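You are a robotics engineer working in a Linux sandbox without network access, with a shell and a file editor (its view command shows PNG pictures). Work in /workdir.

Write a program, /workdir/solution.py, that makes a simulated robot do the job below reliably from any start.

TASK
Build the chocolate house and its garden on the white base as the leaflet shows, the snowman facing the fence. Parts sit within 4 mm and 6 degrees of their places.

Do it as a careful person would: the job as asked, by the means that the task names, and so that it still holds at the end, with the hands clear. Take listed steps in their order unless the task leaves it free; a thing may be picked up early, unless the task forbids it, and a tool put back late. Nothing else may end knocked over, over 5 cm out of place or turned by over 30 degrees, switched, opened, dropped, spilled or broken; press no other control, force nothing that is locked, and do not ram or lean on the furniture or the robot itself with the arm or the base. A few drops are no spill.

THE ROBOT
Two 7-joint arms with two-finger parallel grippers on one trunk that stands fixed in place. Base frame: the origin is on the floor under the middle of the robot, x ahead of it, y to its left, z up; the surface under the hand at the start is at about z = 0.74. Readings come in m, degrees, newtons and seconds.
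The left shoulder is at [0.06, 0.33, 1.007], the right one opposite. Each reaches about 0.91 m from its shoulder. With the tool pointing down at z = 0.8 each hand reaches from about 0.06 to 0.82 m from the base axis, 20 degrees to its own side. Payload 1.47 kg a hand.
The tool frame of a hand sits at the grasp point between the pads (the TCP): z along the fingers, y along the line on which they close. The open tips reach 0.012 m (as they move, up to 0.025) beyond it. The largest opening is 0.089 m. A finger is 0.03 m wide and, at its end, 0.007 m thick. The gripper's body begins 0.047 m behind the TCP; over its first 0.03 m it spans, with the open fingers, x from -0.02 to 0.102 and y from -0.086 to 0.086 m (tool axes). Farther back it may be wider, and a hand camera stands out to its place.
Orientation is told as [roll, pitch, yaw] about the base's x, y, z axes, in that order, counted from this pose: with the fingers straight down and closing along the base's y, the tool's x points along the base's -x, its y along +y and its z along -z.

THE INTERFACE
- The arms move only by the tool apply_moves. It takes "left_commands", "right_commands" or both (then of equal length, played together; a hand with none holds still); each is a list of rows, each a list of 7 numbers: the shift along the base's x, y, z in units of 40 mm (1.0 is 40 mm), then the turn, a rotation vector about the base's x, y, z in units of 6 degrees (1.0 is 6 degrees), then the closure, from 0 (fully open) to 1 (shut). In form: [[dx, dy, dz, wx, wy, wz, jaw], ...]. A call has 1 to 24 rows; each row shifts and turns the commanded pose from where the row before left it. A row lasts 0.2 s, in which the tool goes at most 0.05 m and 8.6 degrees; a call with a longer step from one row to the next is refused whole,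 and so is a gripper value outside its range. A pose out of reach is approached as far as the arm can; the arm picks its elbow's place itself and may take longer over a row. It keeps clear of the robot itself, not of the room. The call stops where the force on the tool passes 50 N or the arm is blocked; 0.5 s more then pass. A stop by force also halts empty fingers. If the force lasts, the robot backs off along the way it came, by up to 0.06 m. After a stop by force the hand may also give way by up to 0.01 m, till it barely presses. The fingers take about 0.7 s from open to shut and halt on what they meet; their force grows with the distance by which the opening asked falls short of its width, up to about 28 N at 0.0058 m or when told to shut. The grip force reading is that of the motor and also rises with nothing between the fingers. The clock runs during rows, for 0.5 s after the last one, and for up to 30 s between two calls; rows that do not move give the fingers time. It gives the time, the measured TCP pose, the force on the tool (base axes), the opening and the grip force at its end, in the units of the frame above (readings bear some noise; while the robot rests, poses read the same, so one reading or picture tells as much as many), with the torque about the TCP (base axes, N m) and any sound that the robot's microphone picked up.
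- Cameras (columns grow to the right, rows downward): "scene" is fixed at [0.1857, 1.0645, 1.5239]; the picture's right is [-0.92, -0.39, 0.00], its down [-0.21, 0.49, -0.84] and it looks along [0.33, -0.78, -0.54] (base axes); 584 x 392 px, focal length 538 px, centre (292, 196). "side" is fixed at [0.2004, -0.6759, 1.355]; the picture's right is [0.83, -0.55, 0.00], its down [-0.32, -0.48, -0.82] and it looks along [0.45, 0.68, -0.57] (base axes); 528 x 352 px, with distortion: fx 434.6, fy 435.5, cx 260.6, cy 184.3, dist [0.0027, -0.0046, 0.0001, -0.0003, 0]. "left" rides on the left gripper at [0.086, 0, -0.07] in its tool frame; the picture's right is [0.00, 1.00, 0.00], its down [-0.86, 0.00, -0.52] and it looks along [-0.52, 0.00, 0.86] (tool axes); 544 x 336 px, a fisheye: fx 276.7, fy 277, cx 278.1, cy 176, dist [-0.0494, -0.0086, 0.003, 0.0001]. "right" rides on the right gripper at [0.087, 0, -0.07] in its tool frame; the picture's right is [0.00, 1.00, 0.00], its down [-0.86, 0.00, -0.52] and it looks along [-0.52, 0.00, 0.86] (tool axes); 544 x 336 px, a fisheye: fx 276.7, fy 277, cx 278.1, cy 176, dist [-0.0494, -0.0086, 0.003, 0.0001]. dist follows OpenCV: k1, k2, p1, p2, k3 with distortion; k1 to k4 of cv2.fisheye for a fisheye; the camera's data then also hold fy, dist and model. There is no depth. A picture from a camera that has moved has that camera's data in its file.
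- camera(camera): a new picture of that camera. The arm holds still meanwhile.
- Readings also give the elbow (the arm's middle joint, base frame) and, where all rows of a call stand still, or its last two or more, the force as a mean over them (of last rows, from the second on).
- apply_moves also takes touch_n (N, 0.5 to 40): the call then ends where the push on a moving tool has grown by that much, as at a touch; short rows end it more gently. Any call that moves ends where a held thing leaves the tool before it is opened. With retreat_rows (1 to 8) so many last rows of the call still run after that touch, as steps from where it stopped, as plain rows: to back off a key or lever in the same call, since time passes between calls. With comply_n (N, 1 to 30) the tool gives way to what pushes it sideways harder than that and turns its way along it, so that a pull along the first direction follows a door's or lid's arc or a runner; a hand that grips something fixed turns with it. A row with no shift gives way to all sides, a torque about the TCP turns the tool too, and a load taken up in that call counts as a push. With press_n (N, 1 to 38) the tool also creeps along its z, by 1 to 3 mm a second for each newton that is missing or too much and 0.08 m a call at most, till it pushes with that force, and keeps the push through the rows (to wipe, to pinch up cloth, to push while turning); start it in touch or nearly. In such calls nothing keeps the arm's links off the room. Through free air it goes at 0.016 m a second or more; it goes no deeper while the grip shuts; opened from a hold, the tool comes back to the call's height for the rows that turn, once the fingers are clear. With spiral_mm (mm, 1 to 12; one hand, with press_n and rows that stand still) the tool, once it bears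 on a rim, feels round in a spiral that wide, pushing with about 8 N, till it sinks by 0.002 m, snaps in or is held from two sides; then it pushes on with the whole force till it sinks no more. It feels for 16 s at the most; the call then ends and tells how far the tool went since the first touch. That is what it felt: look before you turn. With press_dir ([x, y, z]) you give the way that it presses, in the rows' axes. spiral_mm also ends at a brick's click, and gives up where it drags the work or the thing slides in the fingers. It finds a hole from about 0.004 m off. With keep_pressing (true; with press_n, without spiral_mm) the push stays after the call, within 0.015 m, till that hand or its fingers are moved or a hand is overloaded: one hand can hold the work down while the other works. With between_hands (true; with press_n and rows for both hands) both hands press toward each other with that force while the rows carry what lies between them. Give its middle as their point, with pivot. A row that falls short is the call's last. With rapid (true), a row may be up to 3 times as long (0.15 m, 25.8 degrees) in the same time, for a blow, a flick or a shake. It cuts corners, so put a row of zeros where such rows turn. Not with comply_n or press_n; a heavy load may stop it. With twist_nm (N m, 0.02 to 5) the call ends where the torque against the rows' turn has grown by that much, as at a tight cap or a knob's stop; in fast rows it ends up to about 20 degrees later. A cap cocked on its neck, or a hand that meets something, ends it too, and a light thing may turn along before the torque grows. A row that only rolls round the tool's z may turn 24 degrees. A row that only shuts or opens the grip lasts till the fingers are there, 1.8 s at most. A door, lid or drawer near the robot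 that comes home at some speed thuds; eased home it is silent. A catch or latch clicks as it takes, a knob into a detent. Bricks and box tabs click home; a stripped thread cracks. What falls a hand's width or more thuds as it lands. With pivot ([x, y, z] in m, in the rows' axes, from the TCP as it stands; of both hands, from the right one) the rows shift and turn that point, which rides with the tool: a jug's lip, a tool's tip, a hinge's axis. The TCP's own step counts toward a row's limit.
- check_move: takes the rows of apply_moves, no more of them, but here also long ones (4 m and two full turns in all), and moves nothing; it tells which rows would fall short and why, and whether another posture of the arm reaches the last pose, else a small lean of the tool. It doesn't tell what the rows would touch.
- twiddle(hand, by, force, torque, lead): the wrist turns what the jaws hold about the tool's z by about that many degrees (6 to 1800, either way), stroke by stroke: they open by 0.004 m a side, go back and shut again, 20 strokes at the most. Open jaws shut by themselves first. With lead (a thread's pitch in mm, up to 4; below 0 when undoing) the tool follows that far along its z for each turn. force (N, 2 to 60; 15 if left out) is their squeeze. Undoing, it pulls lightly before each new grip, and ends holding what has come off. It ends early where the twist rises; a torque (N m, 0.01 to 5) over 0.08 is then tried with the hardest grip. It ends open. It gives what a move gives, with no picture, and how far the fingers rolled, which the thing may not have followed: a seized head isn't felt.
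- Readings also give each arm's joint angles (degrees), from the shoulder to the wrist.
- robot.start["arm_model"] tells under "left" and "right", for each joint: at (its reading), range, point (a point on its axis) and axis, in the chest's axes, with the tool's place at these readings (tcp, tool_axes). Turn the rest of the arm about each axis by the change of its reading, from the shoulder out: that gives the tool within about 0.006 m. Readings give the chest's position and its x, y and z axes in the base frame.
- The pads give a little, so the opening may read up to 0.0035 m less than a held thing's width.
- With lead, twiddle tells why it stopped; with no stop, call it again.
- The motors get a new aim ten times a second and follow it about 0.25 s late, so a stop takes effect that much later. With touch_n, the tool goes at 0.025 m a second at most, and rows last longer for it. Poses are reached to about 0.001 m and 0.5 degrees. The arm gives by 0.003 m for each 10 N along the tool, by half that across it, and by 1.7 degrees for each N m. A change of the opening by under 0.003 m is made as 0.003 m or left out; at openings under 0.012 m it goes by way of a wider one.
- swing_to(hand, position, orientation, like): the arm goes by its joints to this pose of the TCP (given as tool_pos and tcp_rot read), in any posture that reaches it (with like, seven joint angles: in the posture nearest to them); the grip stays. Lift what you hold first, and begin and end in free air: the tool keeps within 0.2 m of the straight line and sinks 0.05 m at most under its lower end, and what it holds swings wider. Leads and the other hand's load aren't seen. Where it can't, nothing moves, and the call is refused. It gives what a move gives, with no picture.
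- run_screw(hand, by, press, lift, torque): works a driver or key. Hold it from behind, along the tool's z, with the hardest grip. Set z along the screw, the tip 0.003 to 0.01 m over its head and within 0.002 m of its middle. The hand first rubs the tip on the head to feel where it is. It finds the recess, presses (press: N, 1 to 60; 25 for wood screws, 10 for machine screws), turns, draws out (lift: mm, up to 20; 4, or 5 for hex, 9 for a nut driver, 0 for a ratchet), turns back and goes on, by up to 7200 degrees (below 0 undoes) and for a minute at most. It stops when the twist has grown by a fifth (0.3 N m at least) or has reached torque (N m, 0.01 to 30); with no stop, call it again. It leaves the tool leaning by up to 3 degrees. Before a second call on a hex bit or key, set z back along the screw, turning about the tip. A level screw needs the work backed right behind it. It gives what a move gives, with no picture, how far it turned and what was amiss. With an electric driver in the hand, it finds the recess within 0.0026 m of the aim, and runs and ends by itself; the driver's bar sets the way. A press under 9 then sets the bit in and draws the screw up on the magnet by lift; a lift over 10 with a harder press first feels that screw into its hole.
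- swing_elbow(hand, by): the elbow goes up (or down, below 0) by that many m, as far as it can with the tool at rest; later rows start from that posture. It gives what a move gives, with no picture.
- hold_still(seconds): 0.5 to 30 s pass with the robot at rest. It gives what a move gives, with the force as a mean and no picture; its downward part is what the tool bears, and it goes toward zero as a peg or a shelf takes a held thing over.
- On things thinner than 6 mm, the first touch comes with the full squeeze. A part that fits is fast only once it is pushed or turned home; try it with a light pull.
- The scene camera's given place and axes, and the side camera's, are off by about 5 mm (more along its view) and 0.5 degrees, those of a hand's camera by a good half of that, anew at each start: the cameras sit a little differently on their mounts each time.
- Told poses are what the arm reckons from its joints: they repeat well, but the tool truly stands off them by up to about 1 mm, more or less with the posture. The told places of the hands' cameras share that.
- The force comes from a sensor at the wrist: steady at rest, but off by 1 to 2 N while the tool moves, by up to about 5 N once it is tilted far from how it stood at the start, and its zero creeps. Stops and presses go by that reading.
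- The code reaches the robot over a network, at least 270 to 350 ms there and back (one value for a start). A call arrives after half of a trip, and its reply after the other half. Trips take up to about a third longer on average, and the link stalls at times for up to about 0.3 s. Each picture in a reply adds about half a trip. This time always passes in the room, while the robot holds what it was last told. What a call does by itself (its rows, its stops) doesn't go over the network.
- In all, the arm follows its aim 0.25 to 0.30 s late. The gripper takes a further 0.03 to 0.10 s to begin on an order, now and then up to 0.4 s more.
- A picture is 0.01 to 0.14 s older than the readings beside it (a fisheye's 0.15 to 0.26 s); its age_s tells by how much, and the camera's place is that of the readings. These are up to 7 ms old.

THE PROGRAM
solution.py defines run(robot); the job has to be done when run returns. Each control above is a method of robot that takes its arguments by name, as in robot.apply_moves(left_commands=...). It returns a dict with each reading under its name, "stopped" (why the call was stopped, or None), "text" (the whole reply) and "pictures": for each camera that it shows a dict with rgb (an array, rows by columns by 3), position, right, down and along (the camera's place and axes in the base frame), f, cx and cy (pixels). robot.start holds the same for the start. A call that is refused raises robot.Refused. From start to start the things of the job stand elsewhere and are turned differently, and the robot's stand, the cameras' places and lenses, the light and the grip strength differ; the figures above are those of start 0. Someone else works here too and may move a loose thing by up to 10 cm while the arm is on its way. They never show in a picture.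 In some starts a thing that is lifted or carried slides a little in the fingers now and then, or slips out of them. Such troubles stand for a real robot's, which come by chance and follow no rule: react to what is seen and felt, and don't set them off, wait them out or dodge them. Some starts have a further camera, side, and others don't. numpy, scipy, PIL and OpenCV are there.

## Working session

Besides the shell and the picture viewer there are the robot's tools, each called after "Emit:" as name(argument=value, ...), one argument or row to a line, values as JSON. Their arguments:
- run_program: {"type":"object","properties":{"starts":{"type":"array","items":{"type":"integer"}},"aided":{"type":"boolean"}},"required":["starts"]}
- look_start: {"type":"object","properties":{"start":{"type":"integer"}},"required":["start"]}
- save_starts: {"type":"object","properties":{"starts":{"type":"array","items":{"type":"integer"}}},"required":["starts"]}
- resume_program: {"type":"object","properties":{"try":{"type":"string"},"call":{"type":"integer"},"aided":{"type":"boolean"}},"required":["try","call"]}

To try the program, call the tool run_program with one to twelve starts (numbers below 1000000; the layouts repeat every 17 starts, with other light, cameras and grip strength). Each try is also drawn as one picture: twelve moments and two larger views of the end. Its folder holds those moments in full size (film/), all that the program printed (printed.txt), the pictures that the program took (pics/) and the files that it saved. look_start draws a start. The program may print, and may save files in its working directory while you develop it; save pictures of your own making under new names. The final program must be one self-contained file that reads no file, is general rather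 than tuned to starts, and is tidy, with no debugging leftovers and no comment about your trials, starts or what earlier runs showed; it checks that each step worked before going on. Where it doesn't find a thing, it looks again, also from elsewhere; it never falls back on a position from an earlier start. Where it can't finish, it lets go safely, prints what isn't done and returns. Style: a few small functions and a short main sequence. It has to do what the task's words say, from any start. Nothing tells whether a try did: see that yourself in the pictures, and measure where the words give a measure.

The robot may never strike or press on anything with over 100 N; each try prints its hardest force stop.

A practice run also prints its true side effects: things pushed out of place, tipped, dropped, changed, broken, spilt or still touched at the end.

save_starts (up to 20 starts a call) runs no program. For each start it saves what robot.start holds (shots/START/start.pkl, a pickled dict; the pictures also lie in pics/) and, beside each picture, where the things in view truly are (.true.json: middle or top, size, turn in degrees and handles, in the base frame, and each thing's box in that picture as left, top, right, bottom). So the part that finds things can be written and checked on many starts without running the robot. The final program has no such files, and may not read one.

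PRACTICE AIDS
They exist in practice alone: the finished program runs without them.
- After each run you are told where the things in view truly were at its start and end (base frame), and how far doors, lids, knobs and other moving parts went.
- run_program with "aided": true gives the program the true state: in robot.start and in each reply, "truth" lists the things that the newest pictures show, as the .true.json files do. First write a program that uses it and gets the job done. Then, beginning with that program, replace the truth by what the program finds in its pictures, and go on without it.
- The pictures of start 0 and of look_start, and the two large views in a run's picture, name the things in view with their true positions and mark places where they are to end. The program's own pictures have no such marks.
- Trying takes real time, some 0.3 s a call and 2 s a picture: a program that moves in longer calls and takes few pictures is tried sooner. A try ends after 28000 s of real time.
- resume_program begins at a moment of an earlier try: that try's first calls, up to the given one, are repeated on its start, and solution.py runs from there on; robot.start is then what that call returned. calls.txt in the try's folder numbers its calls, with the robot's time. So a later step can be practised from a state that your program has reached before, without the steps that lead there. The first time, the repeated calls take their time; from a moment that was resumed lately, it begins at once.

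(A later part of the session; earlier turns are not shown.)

```bash
cd /workdir; cat src/d_arm.py src/e_parts.py
```

```text
# ---------------------------------------------------------------- the arms

FULL_OPENING = 88.9
CLEAR_HEIGHT, TRAVEL_HEIGHT = 900.0, 1000.0


class Chain:
    """An arm's kinematics, for postures with the elbow up."""

    def __init__(self, start, side):
        model, chest = start["arm_model"][side], np.array(start["chest axes"])
        origin = 1000 * np.array(start["chest position"])
        self.at, self.limits = np.array(model["at"]), np.array(model["range"])
        self.points = 1000 * np.array(model["point"]) @ chest + origin
        self.axes = unit(np.array(model["axis"]) @ chest)
        self.tool = shift(*1000 * np.array(model["tcp"]) @ chest + origin)
        self.tool[:3, :3] = Rotation.from_matrix((np.array(model["tool_axes"]) @ chest).T).as_matrix()
        self.shoulder = self.points[0]

    def forward(self, joints):
        """The tool's pose and each joint's point and axis, for a stack of postures."""
        pose, points, axes = np.tile(np.eye(4), (len(joints), 1, 1)), [], []
        for point, axis, angles in zip(self.points, self.axes, (joints - self.at).T):
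            points.append(pose[:, :3] @ np.r_[point, 1])
            axes.append(pose[:, :3, :3] @ axis)
            link = np.tile(np.eye(4), (len(joints), 1, 1))
            link[:, :3, :3] = Rotation.from_rotvec(angles[:, None] * axis, degrees=True).as_matrix()
            link[:, :3, 3] = point - link[:, :3, :3] @ point
            pose = pose @ link
        return pose @ self.tool, np.stack(points, 1), np.stack(axes, 1)

    def solve(self, goals):
        """Joint angles for a stack of tool poses, and the strain of each: 0 at ease, 1 or more out of reach."""
        goals = np.array(goals)
        wrist = goals[:, :3, 3] - 200 * goals[:, :3, 2] - self.shoulder
        joints = np.tile([0.0, 10, 0, 95, 0, 70, 0], (len(goals), 1))
        joints[:, 0] = np.degrees(np.arctan2(wrist[:, 1], wrist[:, 0])) * np.sign(self.axes[0, 2])
        for step in range(30):
            pose, points, axes = self.forward(joints)
            spin = Rotation.from_matrix(goals[:, :3, :3] @ pose[:, :3, :3].transpose(0, 2, 1)).as_rotvec()
            error = np.c_[goals[:, :3, 3] - pose[:, :3, 3], 250 * spin]
            slopes = np.concatenate([np.cross(axes, pose[:, None, :3, 3] - points), 250 * axes], axis=2)
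            slopes[:, slice(0, 6) if step < 3 else 2] = 0
            change = np.linalg.solve(slopes @ slopes.transpose(0, 2, 1) + 300 * np.eye(7), slopes @ error[..., None])
            joints += np.degrees(change[..., 0]).clip(-(60 if step < 3 else 20), 60 if step < 3 else 20)
        joints = (joints + 180) % 360 - 180
        room = np.minimum(joints - self.limits[:, 0], self.limits[:, 1] - joints).min(1)
        stretch = norm(points[:, 5] - self.shoulder, axis=1)
        trunk = np.clip(points[:, 5], *np.sort([self.shoulder * (1, 0, 1), self.shoulder * (1, -1, 1)], axis=0))
        strain = np.max([(stretch - 570) / 78, (330 - stretch) / 70, (25 - room) / 20, (40 - abs(joints[:, 5])) / 25,
                         (280 - norm(points[:, 5] - trunk, axis=1)) / 70, norm(error, axis=1) - 1], axis=0)
        return joints, strain.clip(0)


class Arm:
    """One arm with its gripper and camera."""

    def __init__(self, robot, side):
        self.robot, self.side, self.chain = robot, side, Chain(robot.start, side)
        self.sign = 1 if side == "left" else -1
        self.bias, self.part, self.hold = np.zeros(6), None, None
        self.read(robot.start)
        self.opening = min(self.width, FULL_OPENING)
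        mount = inv(self.pose) @ told_camera(robot.start["pictures"][side])
        self.told_mount = self.mount = (shift(mount[0, 3], 0, mount[2, 3]) @ turn("y", np.degrees(np.arcsin(mount[0, 2])))
                                        @ turn("z", 90))

    def read(self, reply):
        self.reading = shift(*1000 * np.array(reply[self.side + "_tool_pos"]))
        self.reading[:3, :3] = Rotation.from_euler("xyz", reply[self.side + "_tcp_rot"], degrees=True).as_matrix()
        self.pose = stepped(self.reading @ DOWN, self.bias)
        self.width = 1000 * reply[self.side + "_gripper_width"]
        if self.part and "left the tool" in (reply["stopped"] or ""):
            raise Lost(self.release())
        return reply["stopped"]

    def release(self):
        """Let go of the part, and return it."""
        part, self.part = self.part, None
        part.put_on(None)
        self.draw_back(self.hold.release)
        return part

    def draw_back(self, opening):
        self.grip(opening)
        self.line(self.pose @ shift(0, 0, -45), stride=10)

    def play(self, steps, **options):
        """Play shifts and turns; return why the robot stopped early, if it did."""
        jaw = float(np.clip(1 - self.opening / FULL_OPENING, 0, 1))
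        rows = [[*map(float, np.array(step) / (40, 40, 40, 6, 6, 6)), jaw] for step in steps]
        for first in range(0, len(rows), 24):
            reply = self.robot.apply_moves(**{self.side + "_commands": rows[first:first + 24]}, **options)
            if self.read(reply):
                return reply["stopped"]
        return None

    def line(self, *goals, stride=40.0, **options):
        """Go straight from pose to pose, by stride mm a row at most, and settle."""
        steps = []
        for start, goal in zip((self.pose, *goals), goals):
            step = gap(start, goal)
            count = int(max(norm(step[:3]) / stride, norm(step[3:]) / 7)) + 1
            steps += [step / count] * count + [np.zeros(6)]
        return self.play(steps + [np.zeros(6)], **options)

    def nudge(self, goal):
        """Make a small correction as part of a larger move, since the arm ignores steps that are too fine."""
        askew = norm(gap(self.pose, goal)[5]) > 0.18 or norm(gap(self.pose, goal)[3:]) > 0.7
        self.line(stepped(goal, [0, 0, 4, 0, 0, 1.5 * askew]), goal, touch_n=7)

    def grip(self, opening):
        self.opening = opening
        self.play([np.zeros(6)])

    def grips(self, width):
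        """Whether the fingers bear on something that wide, once they have come to rest."""
        for _ in range(4):
            before = self.width
            self.read(self.robot.hold_still(seconds=0.5))
            if abs(self.width - before) < 0.3:
                break
        return abs(self.width - width) < 3

    def reaches(self, poses):
        return self.chain.solve(poses)[1] < 1

    def aloft(self, pose):
        """The nearest pose at travelling height that is easy to reach."""
        inward = unit((self.chain.shoulder - pose[:3, 3]) * (1, 1, 0))
        poses = [shift(*back * inward) @ raised(pose, TRAVEL_HEIGHT) for back in range(0, 161, 20)]
        return poses[(self.chain.solve(poses)[1] + 0.05 * np.arange(len(poses))).argmin()]

    def swing(self, goal):
        """Go by the joints, with the elbow up; False if the robot finds no way."""
        turned_by = Rotation.from_matrix((goal @ DOWN)[:3, :3]).as_euler("xyz", degrees=True)
        try:
            self.read(self.robot.swing_to(hand=self.side, position=(goal[:3, 3] / 1000).tolist(),
                                          orientation=turned_by.tolist(), like=self.chain.solve([goal])[0][0].tolist()))
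        except self.robot.Refused:
            return False
        return True

    def cross(self, goal, splits=3):
        """Swing to a pose at travelling height, in shorter legs where one would dip or is refused."""
        way = self.chain.forward(np.linspace(*self.chain.solve([self.pose, goal])[0], 9))[0]
        if (way[:, 2, 3].min() > TRAVEL_HEIGHT - 35 or not splits) and self.swing(goal):
            return
        if not splits:
            raise Trouble(f"the {self.side} arm finds no way")
        self.cross(self.aloft(way[4]), splits - 1)
        self.cross(goal, splits - 1)

    def travel(self, goal):
        """Go straight up, across at travelling height and straight down to a pose in free air."""
        if self.pose[2, 3] < TRAVEL_HEIGHT - 10:
            self.line(raised(self.pose, CLEAR_HEIGHT), self.aloft(self.pose))
        self.cross(self.aloft(goal))
        stopped = None
        for pose, options in ((raised(goal, CLEAR_HEIGHT), {}), (goal, {"stride": 10, "touch_n": 10})):
            if norm(gap(self.pose, pose)) > 3 and not stopped:
                stopped = self.line(pose, **options)
        if norm(gap(self.pose, goal)) > 6:
            raise Trouble(f"the {self.side} arm fell short: {stopped}")

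    def park(self):
        pose = tool_pose((280, 500 * self.sign, 1060), 0)
        if norm(gap(self.pose, pose)) > 10:
            self.travel(pose)

    def look(self):
        """Take a picture. Its camera's place tells the tool's pose more finely than the readings do."""
        picture = self.robot.camera(camera=self.side)["pictures"][self.side]
        self.pose = told_camera(picture) @ inv(self.told_mount)
        self.bias = gap(self.reading @ DOWN, self.pose)
        return View(picture, self.pose @ self.mount, Thing("hand", hand_shape(round(self.width)), self.pose))


def raised(pose, height):
    return shift(0, 0, max(0, height - pose[2, 3])) @ pose


def tool_pose(place, yaw, lean=0.0):
    """The tool at a place with its camera toward yaw, leaning toward the camera's side."""
    return shift(*place) @ turn("z", yaw) @ turn("y", lean) @ turn("x", 180)


def feel_height(arm, base):
    """The height of the base's top, by a light touch."""
    outward = unit((base.pose[:3, 3] - arm.chain.shoulder) * (1, 1, 0))
    tool = tool_pose(base.pose[:3, 3] - 40 * outward + (0, 0, fingertip(arm.opening)), bearing(outward) - 45 * arm.sign)
    arm.travel(shift(0, 0, 15) @ tool)
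    for _ in range(6):
        before = arm.pose[2, 3]
        touched = arm.line(shift(0, 0, -15) @ tool, stride=0.7, touch_n=4)
        if touched and before - arm.pose[2, 3] < 1:
            return before - fingertip(arm.width)
    raise Trouble("the base can't be felt")


def calibrate(arm, base):
    """Find how the camera truly sits on the hand, from looks at the base from all round. Returns those looks."""
    outward = (base.pose[:3, 3] - arm.chain.shoulder) * (1, 1, 0)
    above = base.pose[:3, 3] + (0, 0, 130) - unit(outward) * max(0, norm(outward) - 620)
    poses = [tool_pose(above, bearing(outward) + yaw) for yaw in (-135, -45, 45, 135)]
    poses += [tool_pose(above + (0, 0, 10) - 70 * unit(outward), bearing(outward) + yaw, lean)
              for yaw, lean in ((150, 12), (0, -35))]
    looks = []
    for pose in itertools.compress(poses, arm.reaches(poses)):
        arm.travel(pose)
        view, seen = arm.look(), base.at(base.pose)
        fit(seen, [view], [], (14, 14, 8, 0, 0, 3))
        share = fit(seen, [view], [], (2, 2, 2, 1, 1, 1))
        if share < 0.3:
            raise Lost(base)
        if share > 0.6:
            points = view.outline(seen, [])[0][::3]
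            looks.append((view, carry(inv(seen.pose), points), view.pixels(points)))
    if len(looks) < 4:
        raise Lost(base)

    def misses(guess):
        for view, _, _ in looks:
            view.camera = view.hand.pose @ arm.mount @ twist(guess[:6])
        pose = base.pose @ shift(*guess[6:8]) @ turn("z", guess[8])
        return np.concatenate([(view.pixels(carry(pose, points)) - pixels).ravel() for view, points, pixels in looks]
                              + [guess[:6] * (0.3, 0.3, 0.3, 3, 3, 3)])

    best = least_squares(misses, np.zeros(9), loss="soft_l1", f_scale=0.7).x
    if np.percentile(abs(misses(best)), 90) > 1.5:
        raise Lost(base)
    arm.mount = arm.mount @ twist(best[:6])
    base.pose = base.pose @ shift(*best[6:8]) @ turn("z", best[8])
    return [view for view, _, _ in looks]


# ---------------------------------------------------------------- the parts, their seats and how they are held

HALF_FINGER = 15.5


class Hold:
    """A way to hold a part: the fingertips' place on it, the hand's yaw and lean, and the width between the pads."""

    def __init__(self, place, yaw, lean, width, frame=np.eye(4), effort=0.0):
        self.pose = frame @ tool_pose(place, yaw, lean) @ shift(0, 0, -fingertip(width))
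        self.width, self.effort = width, effort + 0.6 * abs(sine(lean))
        self.opening, self.release = (min(width + room, FULL_OPENING) for room in (14, 7))


class Kind:
    """A kind of part.

    fallen: further holds, for a part that is not upright. tilts: how such a part may be laid on the table.
    turns: the turns about its own z axis that leave it the same. face: finds which way it faces.
    soft: it must not be squeezed. depth: how deep it goes into its seat.
    slant: how far it comes in sideways for each mm down. slide: how far it is slid home along its x axis.
    slots: where on the boards it may wait to be taken anew."""

    def __init__(self, name, shape, seats, holds, fallen=(), tilts=(turn("x", 90),), turns=(0, 180), face=lambda *_: True,
                 soft=False, depth=SOCKET, slant=0.0, slide=0.0, slots=()):
        self.name, self.shape, self.seats, self.holds, self.face = name, shape, seats, holds, face
        self.fallen = [hold for hold in fallen
                       if Thing("hand", hand_shape(hold.width + 4), hold.pose).distance(Thing(name, shape)) > 0]
        self.turns, self.slots, self.tilts = [turn("z", angle) for angle in turns], slots, tilts
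        self.soft, self.depth, self.slant, self.slide = soft, depth, np.r_[0, slant, 1], slide


class Part(Thing):
    def __init__(self, kind, pose, carrier=None):
        super().__init__(kind.name, kind.shape, pose, carrier)
        self.kind, self.seat, self.origin, self.setbacks = kind, None, None, collections.Counter()

    @property
    def holds(self):
        return self.kind.holds + ([] if self.upright else self.kind.fallen)


def around(height, width, reach=15, leans=(0, 12, -12, 24, -24), **options):
    """Holds with the fingertips reaching so far beyond a point on the part's axis."""
    return [Hold((-reach * sine(lean), 0, height - reach * sine(90 + lean)), 0, lean, width, **options) for lean in leans]


def down_to(height, width, leans, yaws=(0,), reach=0):
    """Holds with the fingertips' lowest corners at that height."""
    return [Hold(carry(turn("z", yaw), np.array([-reach * sine(lean), 0, height + HALF_FINGER * abs(sine(lean))])),
                 yaw, lean, width) for yaw in yaws for lean in leans]


def pinches(*pairs, reach=2.5):
    """Holds on a part that lies on its side, between two points (x, z, x, z) of its outline.

    A leaning hand takes it with the fingertips' corners, which reach so far beyond those points."""
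    holds = []
    for first, second in np.reshape(pairs, (-1, 2, 2)):
        x, z = (first + second) / 2
        frame = shift(x, 0, z) @ turn("y", -bearing(second - first)) @ turn("x", -90)
        for yaw, lean in itertools.product((90, 270), (0, 20, -20, 34, -34, 44, -44, 52, -52)):
            along = np.sign(lean) * (6 * sine(90 + 2 * lean) - HALF_FINGER * sine(90 + lean))
            place = carry(turn("z", yaw), np.array([along, 0, HALF_FINGER * abs(sine(lean)) - reach]))
            holds.append(Hold(place, yaw, lean, norm(second - first), frame, 1.5))
    return holds


def sockets(*places, yaw=0):
    return [shift(x, y, -SOCKET) @ turn("z", yaw) for x, y in places]


ANY_TURN = range(0, 360, 15)
RIDGE = shift(0, 22, 100 - SOCKET)
GABLE_SEATS, STICK_SEATS = sockets((0, 68.5), (0, -24.5)), sockets((-26, -74), (26, -74))
FENCE_SEATS = sockets((-80, -74), (80, -74))
LONG_SLOTS = [(RACK, slot) for slot in sockets((0, 84), (0, 42))]
SHORT_SLOTS = LONG_SLOTS + [(BASE, slot) for slot in FENCE_SEATS]

GABLES = Kind("gable", GABLE, GABLE_SEATS, around(80, 7),
              pinches(*[np.multiply(pair, (side, 1, side, 1)) for side in (1, -1)
                        for pair in ((61.1, 62.8, 65.1, 59.8), (50, 0, 61.2, 62.9))]),
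              slots=LONG_SLOTS + [(BASE, slot) for slot in GABLE_SEATS])
WALLS = Kind("side wall", WALL, sockets((-46.5, 22), (46.5, 22), yaw=90), around(54, 7, leans=(0, 10, -10)),
             pinches(*[(-40.5, z, 40.5, z) for z in (38, 20)], *[(x, 0, x, 61) for x in (0, -20, 20)]),
             face=face_wall, slots=LONG_SLOTS)
DOORS = Kind("door", DOOR, sockets((0, -34.5)),
             [Hold((0, 4.3 - 15 * sine(90 + lean), 25 - 15 * sine(lean)), -90, lean, 28) for lean in (10, 15, 20)],
             pinches((-14, 36, 14, 36), (-14, 15, 14, 15), (0, 0, 0, 56), (-14, 0, 4, 55.4), (14, 0, -4, 55.4)),
             slant=-0.2, slots=SHORT_SLOTS)
ROOFS = Kind("roof", ROOF, [RIDGE @ turn("z", yaw) @ turn("y", SLOPE) @ shift(36.3, 0, -3.7) for yaw in (0, 180)],
             down_to(12.7, 24, (0, 12, -12, 24, -24, 36, -36), (0, 180), 16),
             [hold for side in (-90, 90) for yaw in (-90, 90) for hold in
              around(34, 7, 12, (0,), frame=shift(0, 0, 7.2) @ turn("y", side) @ turn("z", yaw), effort=5)],
             tilts=(turn("y", -40), turn("y", 40)), turns=(0,), face=face_roof, slide=5.5)
WAFERS = Kind("wafer", WAFER, [RIDGE @ shift(0, 0, 3.2) @ turn("z", 90)],
              down_to(2.5, 12.05, (0, 7, -7, 14, -14, 28, -28)), tilts=(), face=face_wafer, soft=True)
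TREES = Kind("tree", TREE, sockets((-101, 45), (101, 45)), around(64, 7),
             pinches((-19, 42, 19, 42), (-25, 18, 25, 18), (-13.5, 63, 13.5, 63), (-9, 8, 9, 8),
                     *[np.multiply(pair, (side, 1, side, 1)) for side in (1, -1)
                       for pair in ((25, 18, -19, 42), (25, 18, -13.5, 63), (9, 0, -13.5, 63))]), slots=SHORT_SLOTS)
BODIES = Kind("snowman's body", BODY, [shift(97, -25, -9.5)], around(23, 33, 9, (0, 12, -12, 20, -20)),
              [hold for roll in (0, 35, -35) for hold in
               around(0, 33, 7, range(-168, 169, 24), frame=shift(0, 0, 23) @ turn("x", roll), effort=1.5)],
              tilts=(turn("x", 60),), turns=ANY_TURN, face=face_body, soft=True, depth=9.5)
HEADS = Kind("snowman's head", HEAD, [shift(97, -25, 21.3) @ turn("z", 180)], down_to(31, 15, (0, 12, -12, 22, -22), ANY_TURN),
             pinches((-12, 31, 12, 31), (-12, 22, 12, 22), reach=10.5), turns=(0,), face=face_head, soft=True, depth=8)
STICKS = Kind("candy stick", STICK, STICK_SEATS, around(50, 10),
              pinches((-5, 38, 5, 38), (-5, 15, 5, 15), (-5, 52, 5, 52), (0, 0, 0, 60), reach=4),
              turns=ANY_TURN, face=face_stick, slots=[(BASE, slot) for slot in STICK_SEATS])
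FENCES = Kind("fence", FENCE, FENCE_SEATS, around(24, 7, 8, (0, 10, -10)) + around(35, 7, 8, (0, 10, -10, 20, -20), effort=1),
              pinches((-35, 31, 35, 31), (-35, 15, 35, 15), *[(x, 0, x, 40) for x in (0, -28, 28)]), slots=SHORT_SLOTS)

LEAFLET = [GABLES, WALLS, DOORS, ROOFS, WAFERS, TREES, BODIES, HEADS, STICKS, FENCES]
ON_RACK = [(DOORS, 0, -84), (WALLS, 0, -42), (WALLS, 0, 0), (GABLES, 0, 42), (GABLES, 0, 84)]
ON_TRAY = [(TREES, -47, 77), (TREES, 47, 77), (FENCES, -47, 33), (FENCES, 47, 33), (STICKS, -72, -19), (STICKS, -26, -19)]
```

```bash
cd /workdir; cat src/f_scene.py src/g_plan.py
```

```text
# ---------------------------------------------------------------- the table and what is on it

Guess = collections.namedtuple("Guess", "merit share purity state place views")
LOOKING_OPENING = 21.0
CLEAR, PRESENT = 0.55, 0.42


class Scene:
    """Both arms, and what is known of the things on the table."""

    def __init__(self, robot):
        self.arms = [Arm(robot, side) for side in ("left", "right")]
        self.table, self.back = 740.0, 650.0
        self.base = Thing("base", BASE, shift(0, 0, self.table + BOARD))
        self.things = [self.base]

    def explore(self):
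        """Find the base, calibrate the cameras on it and then find all the rest."""
        self.find(self.base, [arm.look() for arm in self.arms], clear=0.3)
        views = []
        for arm in self.free_arms(self.base.middle):
            views += self.tune(arm, feel=not views) + self.survey(arm)
        rack, tray = (Thing(*board, shift(0, 0, self.table + BOARD)) for board in (("rack", RACK), ("tray", TRAY)))
        for board, load in ((rack, ON_RACK), (tray, ON_TRAY)):
            self.things += [board] + [Part(kind, shift(x, y, -SOCKET), board) for kind, x, y in load]
            self.find(board, views)
        self.things.append(Part(WAFERS, shift(0, -77.3, 0), tray))
        for kind in (ROOFS, ROOFS, BODIES, HEADS):
            self.things.append(Part(kind, shift(0, 0, self.table)))
            self.find(self.things[-1], views)

    def tune(self, arm, feel):
        """Calibrate an arm's camera on the base, if asked after feeling its height. Returns the looks that it took."""
        arm.opening = LOOKING_OPENING
        for _ in range(4):
            with contextlib.suppress(Trouble):
                self.use(arm)
                if feel:
                    self.table = feel_height(arm, self.base) - BOARD
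                    self.base.pose[2, 3] = self.table + BOARD
                return calibrate(arm, self.base)
            self.find(self.base, self.survey(arm), clear=0.3)
        raise Trouble(f"the {arm.side} camera can't be calibrated")

    def parts(self, kind):
        return [thing for thing in self.things if thing.shape is kind.shape]

    @property
    def boards(self):
        return [thing for thing in self.things if not isinstance(thing, Part)]

    def slots(self, kind):
        return [(board, slot) for shape, slot in kind.slots for board in self.boards if board.shape is shape]

    def group(self, thing):
        """A thing together with the parts that stand on it, if it is the rack or the tray."""
        return [thing] + [part for part in self.things if part.carrier is thing is not self.base]

    def bounds(self):
        """The table, and the space behind the farthest thing, where the leaflet stands."""
        return [Thing("table", BEYOND, shift(0, 0, self.table)),
                Thing("leaflet", BEYOND, shift(self.back + 15, 0, self.table) @ turn("y", -75))]

    def free_arms(self, place):
        return sorted([arm for arm in self.arms if not arm.part], key=lambda arm: norm(arm.chain.shoulder - place))

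    def use(self, arm):
        for other in self.arms:
            if other is not arm:
                other.park()

    def survey(self, arm, further=0.0):
        """Pictures of an arm's half of the table."""
        self.use(arm)
        views = []
        for x, y, yaw, lean in ((480, 280, 180, -12), (610, 130, 180, -10), (590, 330, 0, -35), (510, 60, -25, -25)):
            arm.travel(arm.aloft(tool_pose((x + further, y * arm.sign, TRAVEL_HEIGHT), (yaw + further / 2) * arm.sign, lean)))
            views.append(arm.look())
        return views

    def look_at(self, arm, place, yaws):
        """A close view of a place, with the camera on about one of these sides."""
        above = np.r_[place[:2], self.table + 155]
        inward = unit((arm.chain.shoulder - above) * (1, 1, 0))
        options = np.array(list(itertools.product(yaws, (0, -30, 30, -80, 80), (0, -20, 15), (0, 40, 80, 130), (0, 50))))
        poses = np.array([tool_pose(above + back * inward + (0, 0, up), yaw + off, lean) for yaw, off, lean, back, up in options])
        sight = inv(poses @ arm.mount) @ np.r_[place[:2], min(place[2], above[2] - 80), 1]
        across, down = np.degrees(np.arctan2(sight[:, :2].T, sight[:, 2]))
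        costs = abs(options) @ (0, 1 / 40, 1 / 40, 1 / 80, 1 / 50) + (across / 35) ** 4 + ((down + 10) / 15) ** 4
        costs += 3 * arm.chain.solve(poses)[1] ** 4
        self.use(arm)
        arm.travel(next((pose for pose in poses[np.argsort(costs)[:60]]
                         if crowding([pose], arm.opening, self.things + self.bounds()) < 0.1), arm.aloft(poses[costs.argmin()])))
        return arm.look()

    def look_round(self, place):
        """Close views of a place from three sides."""
        arm = self.free_arms(place)[0]
        arm.opening = LOOKING_OPENING
        return [self.look_at(arm, place, [bearing(place - arm.chain.shoulder) + yaw]) for yaw in (-60, 60, 180)]

    def find(self, thing, views, fallen=False, clear=CLEAR):
        """Find a thing anywhere on the table. Till it is clear, look closer at the best guess, or from elsewhere."""
        visited, last = [thing.middle] * fallen, thing.state
        for attempt in range(9):
            guesses = sorted(self.guesses(thing, views, fallen), key=lambda guess: -guess.merit)
            afar = [guess for guess in guesses if all(norm((guess.place - place)[:2]) > 45 for place in visited)]
            best = guesses[0] if guesses else None
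            if best and best.share > clear - 0.015 * attempt and best.purity > 0.4 and not (fallen and afar and best is afar[0]):
                return self.adopt(thing, best)
            thing.state = last
            if afar and (attempt % 3 < 2 or afar[0].share > clear):
                visited.append(afar[0].place)
                views = views[-16:] + self.look_round(afar[0].place)
            else:
                views = [view for arm in self.free_arms(thing.middle) for view in self.survey(arm, (0, 40, -50)[attempt // 3])]
        raise Trouble(f"the {thing.name} is nowhere to be seen")

    def leads(self, thing, search, fallen):
        """States from which to fit a thing: where it was, where it may have dropped in, and where its colours show."""
        states, flip = [thing.state], thing.shape.spin(turn("x" if fallen else "z", 180))
        tilts, levels = ([np.eye(4), *thing.kind.tilts], (0, 0, BOARD - SOCKET, BOARD, BOARD)) if fallen else ([np.eye(4)], [0])
        seeds = search.seeds(tilts, levels, 6000)
        poses = [*search.climb(seeds, np.array([1, 1, 0, 0, 0, 1]))]
        if fallen:
            sockets = self.slots(thing.kind) + [(self.base, seat) for seat in thing.kind.seats]
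            states += [thing.origin or thing.state] + [(board, slot, True) for board, slot in sockets]
            askew = posed(0, Rotation.random(200, 0).as_rotvec(True))
            poses += [*search.climb(np.r_[seeds, search.seeds(askew, levels, 12000)], 1)]
        flips = [np.eye(4), flip][:1 + (fallen or thing in self.boards)]
        return states + [(None, pose @ flip, not fallen) for pose in poses for flip in flips]

    def guesses(self, thing, views, fallen):
        """Where a thing may be, by its colours and its outline. It must rest on something, and not lie in another part."""
        traced = self.group(thing)
        known = [other for other in self.things if other not in traced and other.carrier is not thing] + self.bounds()[:1]
        search = Search(thing, traced, views, known, self.table)
        for thing.state in self.leads(thing, search, fallen):
            if search.scores(thing.pose[None])[1] < 0.2:
                continue
            best = sorted(views, key=lambda view: -len(view.outline(traced[-1], self.things)[0])
                          / norm(view.camera[:3, 3] - thing.middle) ** 2)[:3]
            share = fit(thing, best, self.things, thing.spans(6 if fallen else 12), traced)
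            if fallen and share > 0.2:
                faced = thing.kind.face(thing, best, self.things) or thing.kind is HEADS
                share = fit(thing, best, self.things, thing.spans(2)) * faced
                self.settle(thing)
            (score,), (purity,) = search.scores(thing.pose[None])
            if (share > 0.2 and score > 0 and min(map(thing.distance, known)) < 6
                    and not (isinstance(thing, Part) and any(map(thing.sinks_into, known)))):
                yield Guess(score * share ** 2 * (1 + 0.15 * thing.level), share, purity, thing.state, thing.middle, best)

    def adopt(self, thing, guess):
        thing.state = guess.state
        if isinstance(thing, Part):
            thing.kind.face(thing, guess.views, self.things)
        self.back = max(self.back, carry(thing.pose, thing.shape.points)[:, 0].max())

    def settle(self, thing):
        """Level the model of a fallen thing where it is nearly level, and then let it down onto what bears it."""
        if thing.upright:
            return
        if thing.shape.axis:
            _, first, second = np.roll(thing.pose[2, :3], -"xyz".index(thing.shape.axis))
            thing.pose = thing.pose @ thing.shape.spin(turn(thing.shape.axis, bearing((second, -first))))
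        up = thing.pose[2, :3]
        level = unit(up * (abs(up) > sine(3.5)))
        thing.pose = thing.pose @ thing.shape.spin(twist(np.r_[0, 0, 0, np.degrees(np.cross(level, up))]))
        thing.upright = level[2] > 0.9999
        rises = self.table + np.array([0, BOARD - SOCKET, BOARD]) - carry(thing.pose, thing.shape.corners)[:, 2].min()
        if thing.level and abs(rises).min() < 2.5:
            thing.pose = shift(0, 0, min(rises, key=abs)) @ thing.pose

    def find_again(self, thing):
        """Find a thing that has been moved, or has fallen. If it stood on a board, that may have been moved."""
        views = self.look_round(thing.middle)
        if thing.carrier:
            with contextlib.suppress(Trouble):
                self.find(thing.carrier, views)
                return self.measure(thing, self.look_round(thing.middle), 2)
            thing.put_on(None)
        self.find(thing, views, fallen=isinstance(thing, Part))

    def measure(self, thing, views, doubt):
        """Fit a thing, and the board under it, to close views."""
        root = thing.carrier or thing
        before = root.state, thing.state
        fit(root, views, self.things, root.spans(doubt), self.group(root))
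        share = fit(root, views, self.things, root.spans(1).clip((1, 1, 1, 0, 0, 0)), self.group(root))
        if thing is not root:
            share = fit(thing, views, self.things, thing.spans(1) * (1, 1, 1, 2, 2, 2))
        if share < PRESENT:
            root.state, thing.state = before
            raise Lost(thing)
        self.settle(thing)


# ---------------------------------------------------------------- choosing a hand and a hold

Move = collections.namedtuple("Move", "cost part arm hold start_turn carrier seat final")
NO_MOVE = Move(np.inf, *[None] * 7)


def crowding(tools, opening, obstacles):
    """A cost for the hand coming near things at these poses; infinite if it would run into one."""
    hands = [Thing("hand", hand_shape(opening), tool) for tool in tools]
    cost = 0.0
    for thing in obstacles:
        if thing.shape is BEYOND or norm(thing.middle[:2] - tools[0][:2, 3]) < 300:
            room = min(hand.distance(thing) for hand in hands)
            if room < -0.5:
                return np.inf
            cost += max(0.0, 1 - room / 10) ** 2 + 3 * max(0.0, 0.8 - room)
    return cost


def efforts(arm, tools, possible):
    """How hard it is for an arm to work at each of an array of tool poses, and to rise from there."""
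    costs = np.full(possible.shape, np.inf)
    if possible.any():
        strain = np.maximum(*[arm.chain.solve(shift(0, 0, rise) @ tools[possible])[1] for rise in (0, 60)])
        costs[possible] = np.where(strain < 0.95, 2 * strain ** 2 + 1.5 * (1 + tools[possible][:, 2, 2]), np.inf)
    return costs


class Stand:
    """A pose at which a part is taken or set down, and the cost of working there by each arm, hold and turn."""

    def __init__(self, scene, part, carrier, local, toll=0.0, final=False):
        self.carrier, self.local, self.toll, self.final, self.checked = carrier, local, toll, final, set()
        self.obstacles = scene.bounds() + [thing for thing in scene.things if thing is not part]
        self.holds, pose = part.holds, carrier.pose @ local if carrier else local
        self.tools = np.array([pose @ np.array(part.kind.turns) @ hold.pose for hold in self.holds])
        lowest = np.array([(tools[:, 2] @ np.c_[corners, np.ones(len(corners))].T).min(1) for tools, corners in
                           zip(self.tools, [hand_shape(hold.opening).corners for hold in self.holds])])
        possible = (self.tools[..., 2, 2] < -0.35) & (lowest > scene.table - 0.5)
        self.costs = np.array([efforts(arm, self.tools, possible) for arm in scene.arms])
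        if final:
            self.costs[:, len(part.kind.holds):] += np.inf if part.kind is HEADS else 0
            self.costs += 0.15 * (1 + self.tools[..., :3, 0] @ unit(scene.base.middle - pose[:3, 3]))

    def confirm(self, arm, hold):
        """Count the crowding at the best turn for an arm and a hold; tell whether that had been done already."""
        spin = self.costs[arm, hold].argmin()
        if (hold, spin) in self.checked:
            return True
        tool, opening = self.tools[hold, spin], self.holds[hold].release if self.final else self.holds[hold].opening
        way = [tool, tool @ shift(0, 0, -35), shift(0, 0, 60) @ tool]
        self.costs[:, hold, spin] += crowding(way, opening, self.obstacles)
        self.checked.add((hold, spin))
        return False


def first_stand(scene, part):
    """Where a part is now. If it is held, that arm and hold are the only choice."""
    stand = Stand(scene, part, None, part.pose)
    for number, arm in enumerate(scene.arms):
        if arm.part is part:
            stand.costs[:] = np.inf
            stand.costs[number, part.holds.index(arm.hold), 0] = 0.01
            stand.checked.add((part.holds.index(arm.hold), 0))
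    return stand


def route(scene, part, stands):
    """The first move on the cheapest way from the first stand to the last. Crowding is counted only where it matters."""
    holds = part.holds
    extras = np.array([[[stand.toll + hold.effort + part.setbacks[arm, hold, bool(stand.carrier)] for hold in holds]
                        for arm in scene.arms] for stand in stands])
    while True:
        costs = np.array([stand.costs.min(2) for stand in stands])
        legs = (costs[:, None] + (costs + extras)[None]).reshape(len(stands), len(stands), -1)
        totals, onward = dijkstra(legs.min(2).T, indices=len(stands) - 1, return_predecessors=True)
        if totals[0] > 40:
            return NO_MOVE
        path = [0]
        while onward[path[-1]] >= 0:
            path.append(onward[path[-1]])
        grips = [(a, b, divmod(legs[a, b].argmin(), len(holds))) for a, b in zip(path, path[1:])]
        if all(stands[end].confirm(*grip) for a, b, grip in grips for end in (a, b)):
            (arm, hold), goal = grips[0][2], stands[path[1]]
            taken, left = (part.kind.turns[stand.costs[arm, hold].argmin()] for stand in (stands[0], goal))
            return Move(totals[0], part, scene.arms[arm], holds[hold], taken, goal.carrier, goal.local @ left, goal.final)


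def clear_spots(scene, part):
    """The roomiest patches of the table within easy reach."""
    spots = np.array([(x, y, scene.table) for x in range(340, 661, 40) for y in range(-300, 301, 40)])
    others = np.concatenate([carry(thing.pose, thing.shape.points[::3]) for thing in scene.things if thing is not part])
    room = np.array([min(120, norm(others[:, :2] - spot[:2], axis=1).min()) - 0.1 * norm(spot[:2] - (470, 0))
                     - 1000 * any(board.distance(part.at(shift(*spot))) < 15 for board in scene.boards) for spot in spots])
    return [shift(*spots[index]) for index in spread_out(spots / 4, room, 3, 1)]


def laid(part, tilt):
    """The pose of a part that lies over the origin, tilted so."""
    return shift(*-carry(tilt, part.shape.middle)[:2], -carry(tilt, part.shape.corners)[:, 2].min()) @ tilt


def rests(scene, part, seat=None):
    """Stands at which a part may wait to be taken anew: free slots, and the table."""
    kind, spots = part.kind, clear_spots(scene, part)
    places = [(board, slot, 2) for board, slot in scene.slots(kind) if slot is not seat]
    places += [(None, spot @ turn("z", yaw), 4 if kind.slots else 2)
               for spot in spots for yaw in range(0, 360 // len(kind.turns), 45)]
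    if not part.upright:
        places += [(None, spot @ turn("z", yaw) @ laid(part, tilt), 5)
                   for spot in spots for yaw in range(0, 360, 45) for tilt in kind.tilts]
    return [Stand(scene, part, carrier, local, toll) for carrier, local, toll in places
            if all(part.at(carrier.pose @ local if carrier else local).distance(other) > 1
                   for other in scene.things if other not in (part, carrier))]


def vacant(scene, kind):
    return [seat for seat in kind.seats if not any(part.seat is seat for part in scene.parts(kind))]


def ends(scene, part, seat):
    return [first_stand(scene, part), Stand(scene, part, scene.base, seat, final=True)]


def plan(scene, part, seat):
    """The next move for a part: straight to its seat, or to a rest on the way there."""
    start, goal = ends(scene, part, seat)
    move = route(scene, part, [start, goal])
    if move.cost > 4:
        move = route(scene, part, [start, *rests(scene, part, seat), goal])
    if move is NO_MOVE:
        raise Trouble(f"no hand can bring the {part.name} to its place")
    return move


def choose(scene, kind):
    """The vacant seat that is hardest to fill, and the spare part that suits it best."""
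    spare = [part for part in scene.parts(kind) if part.seat is None]
    options = [min(((route(scene, part, ends(scene, part, seat)).cost, part, seat) for part in spare),
                   key=lambda option: option[0]) for seat in vacant(scene, kind)]
    return max(options, key=lambda option: option[0])[1:]
```

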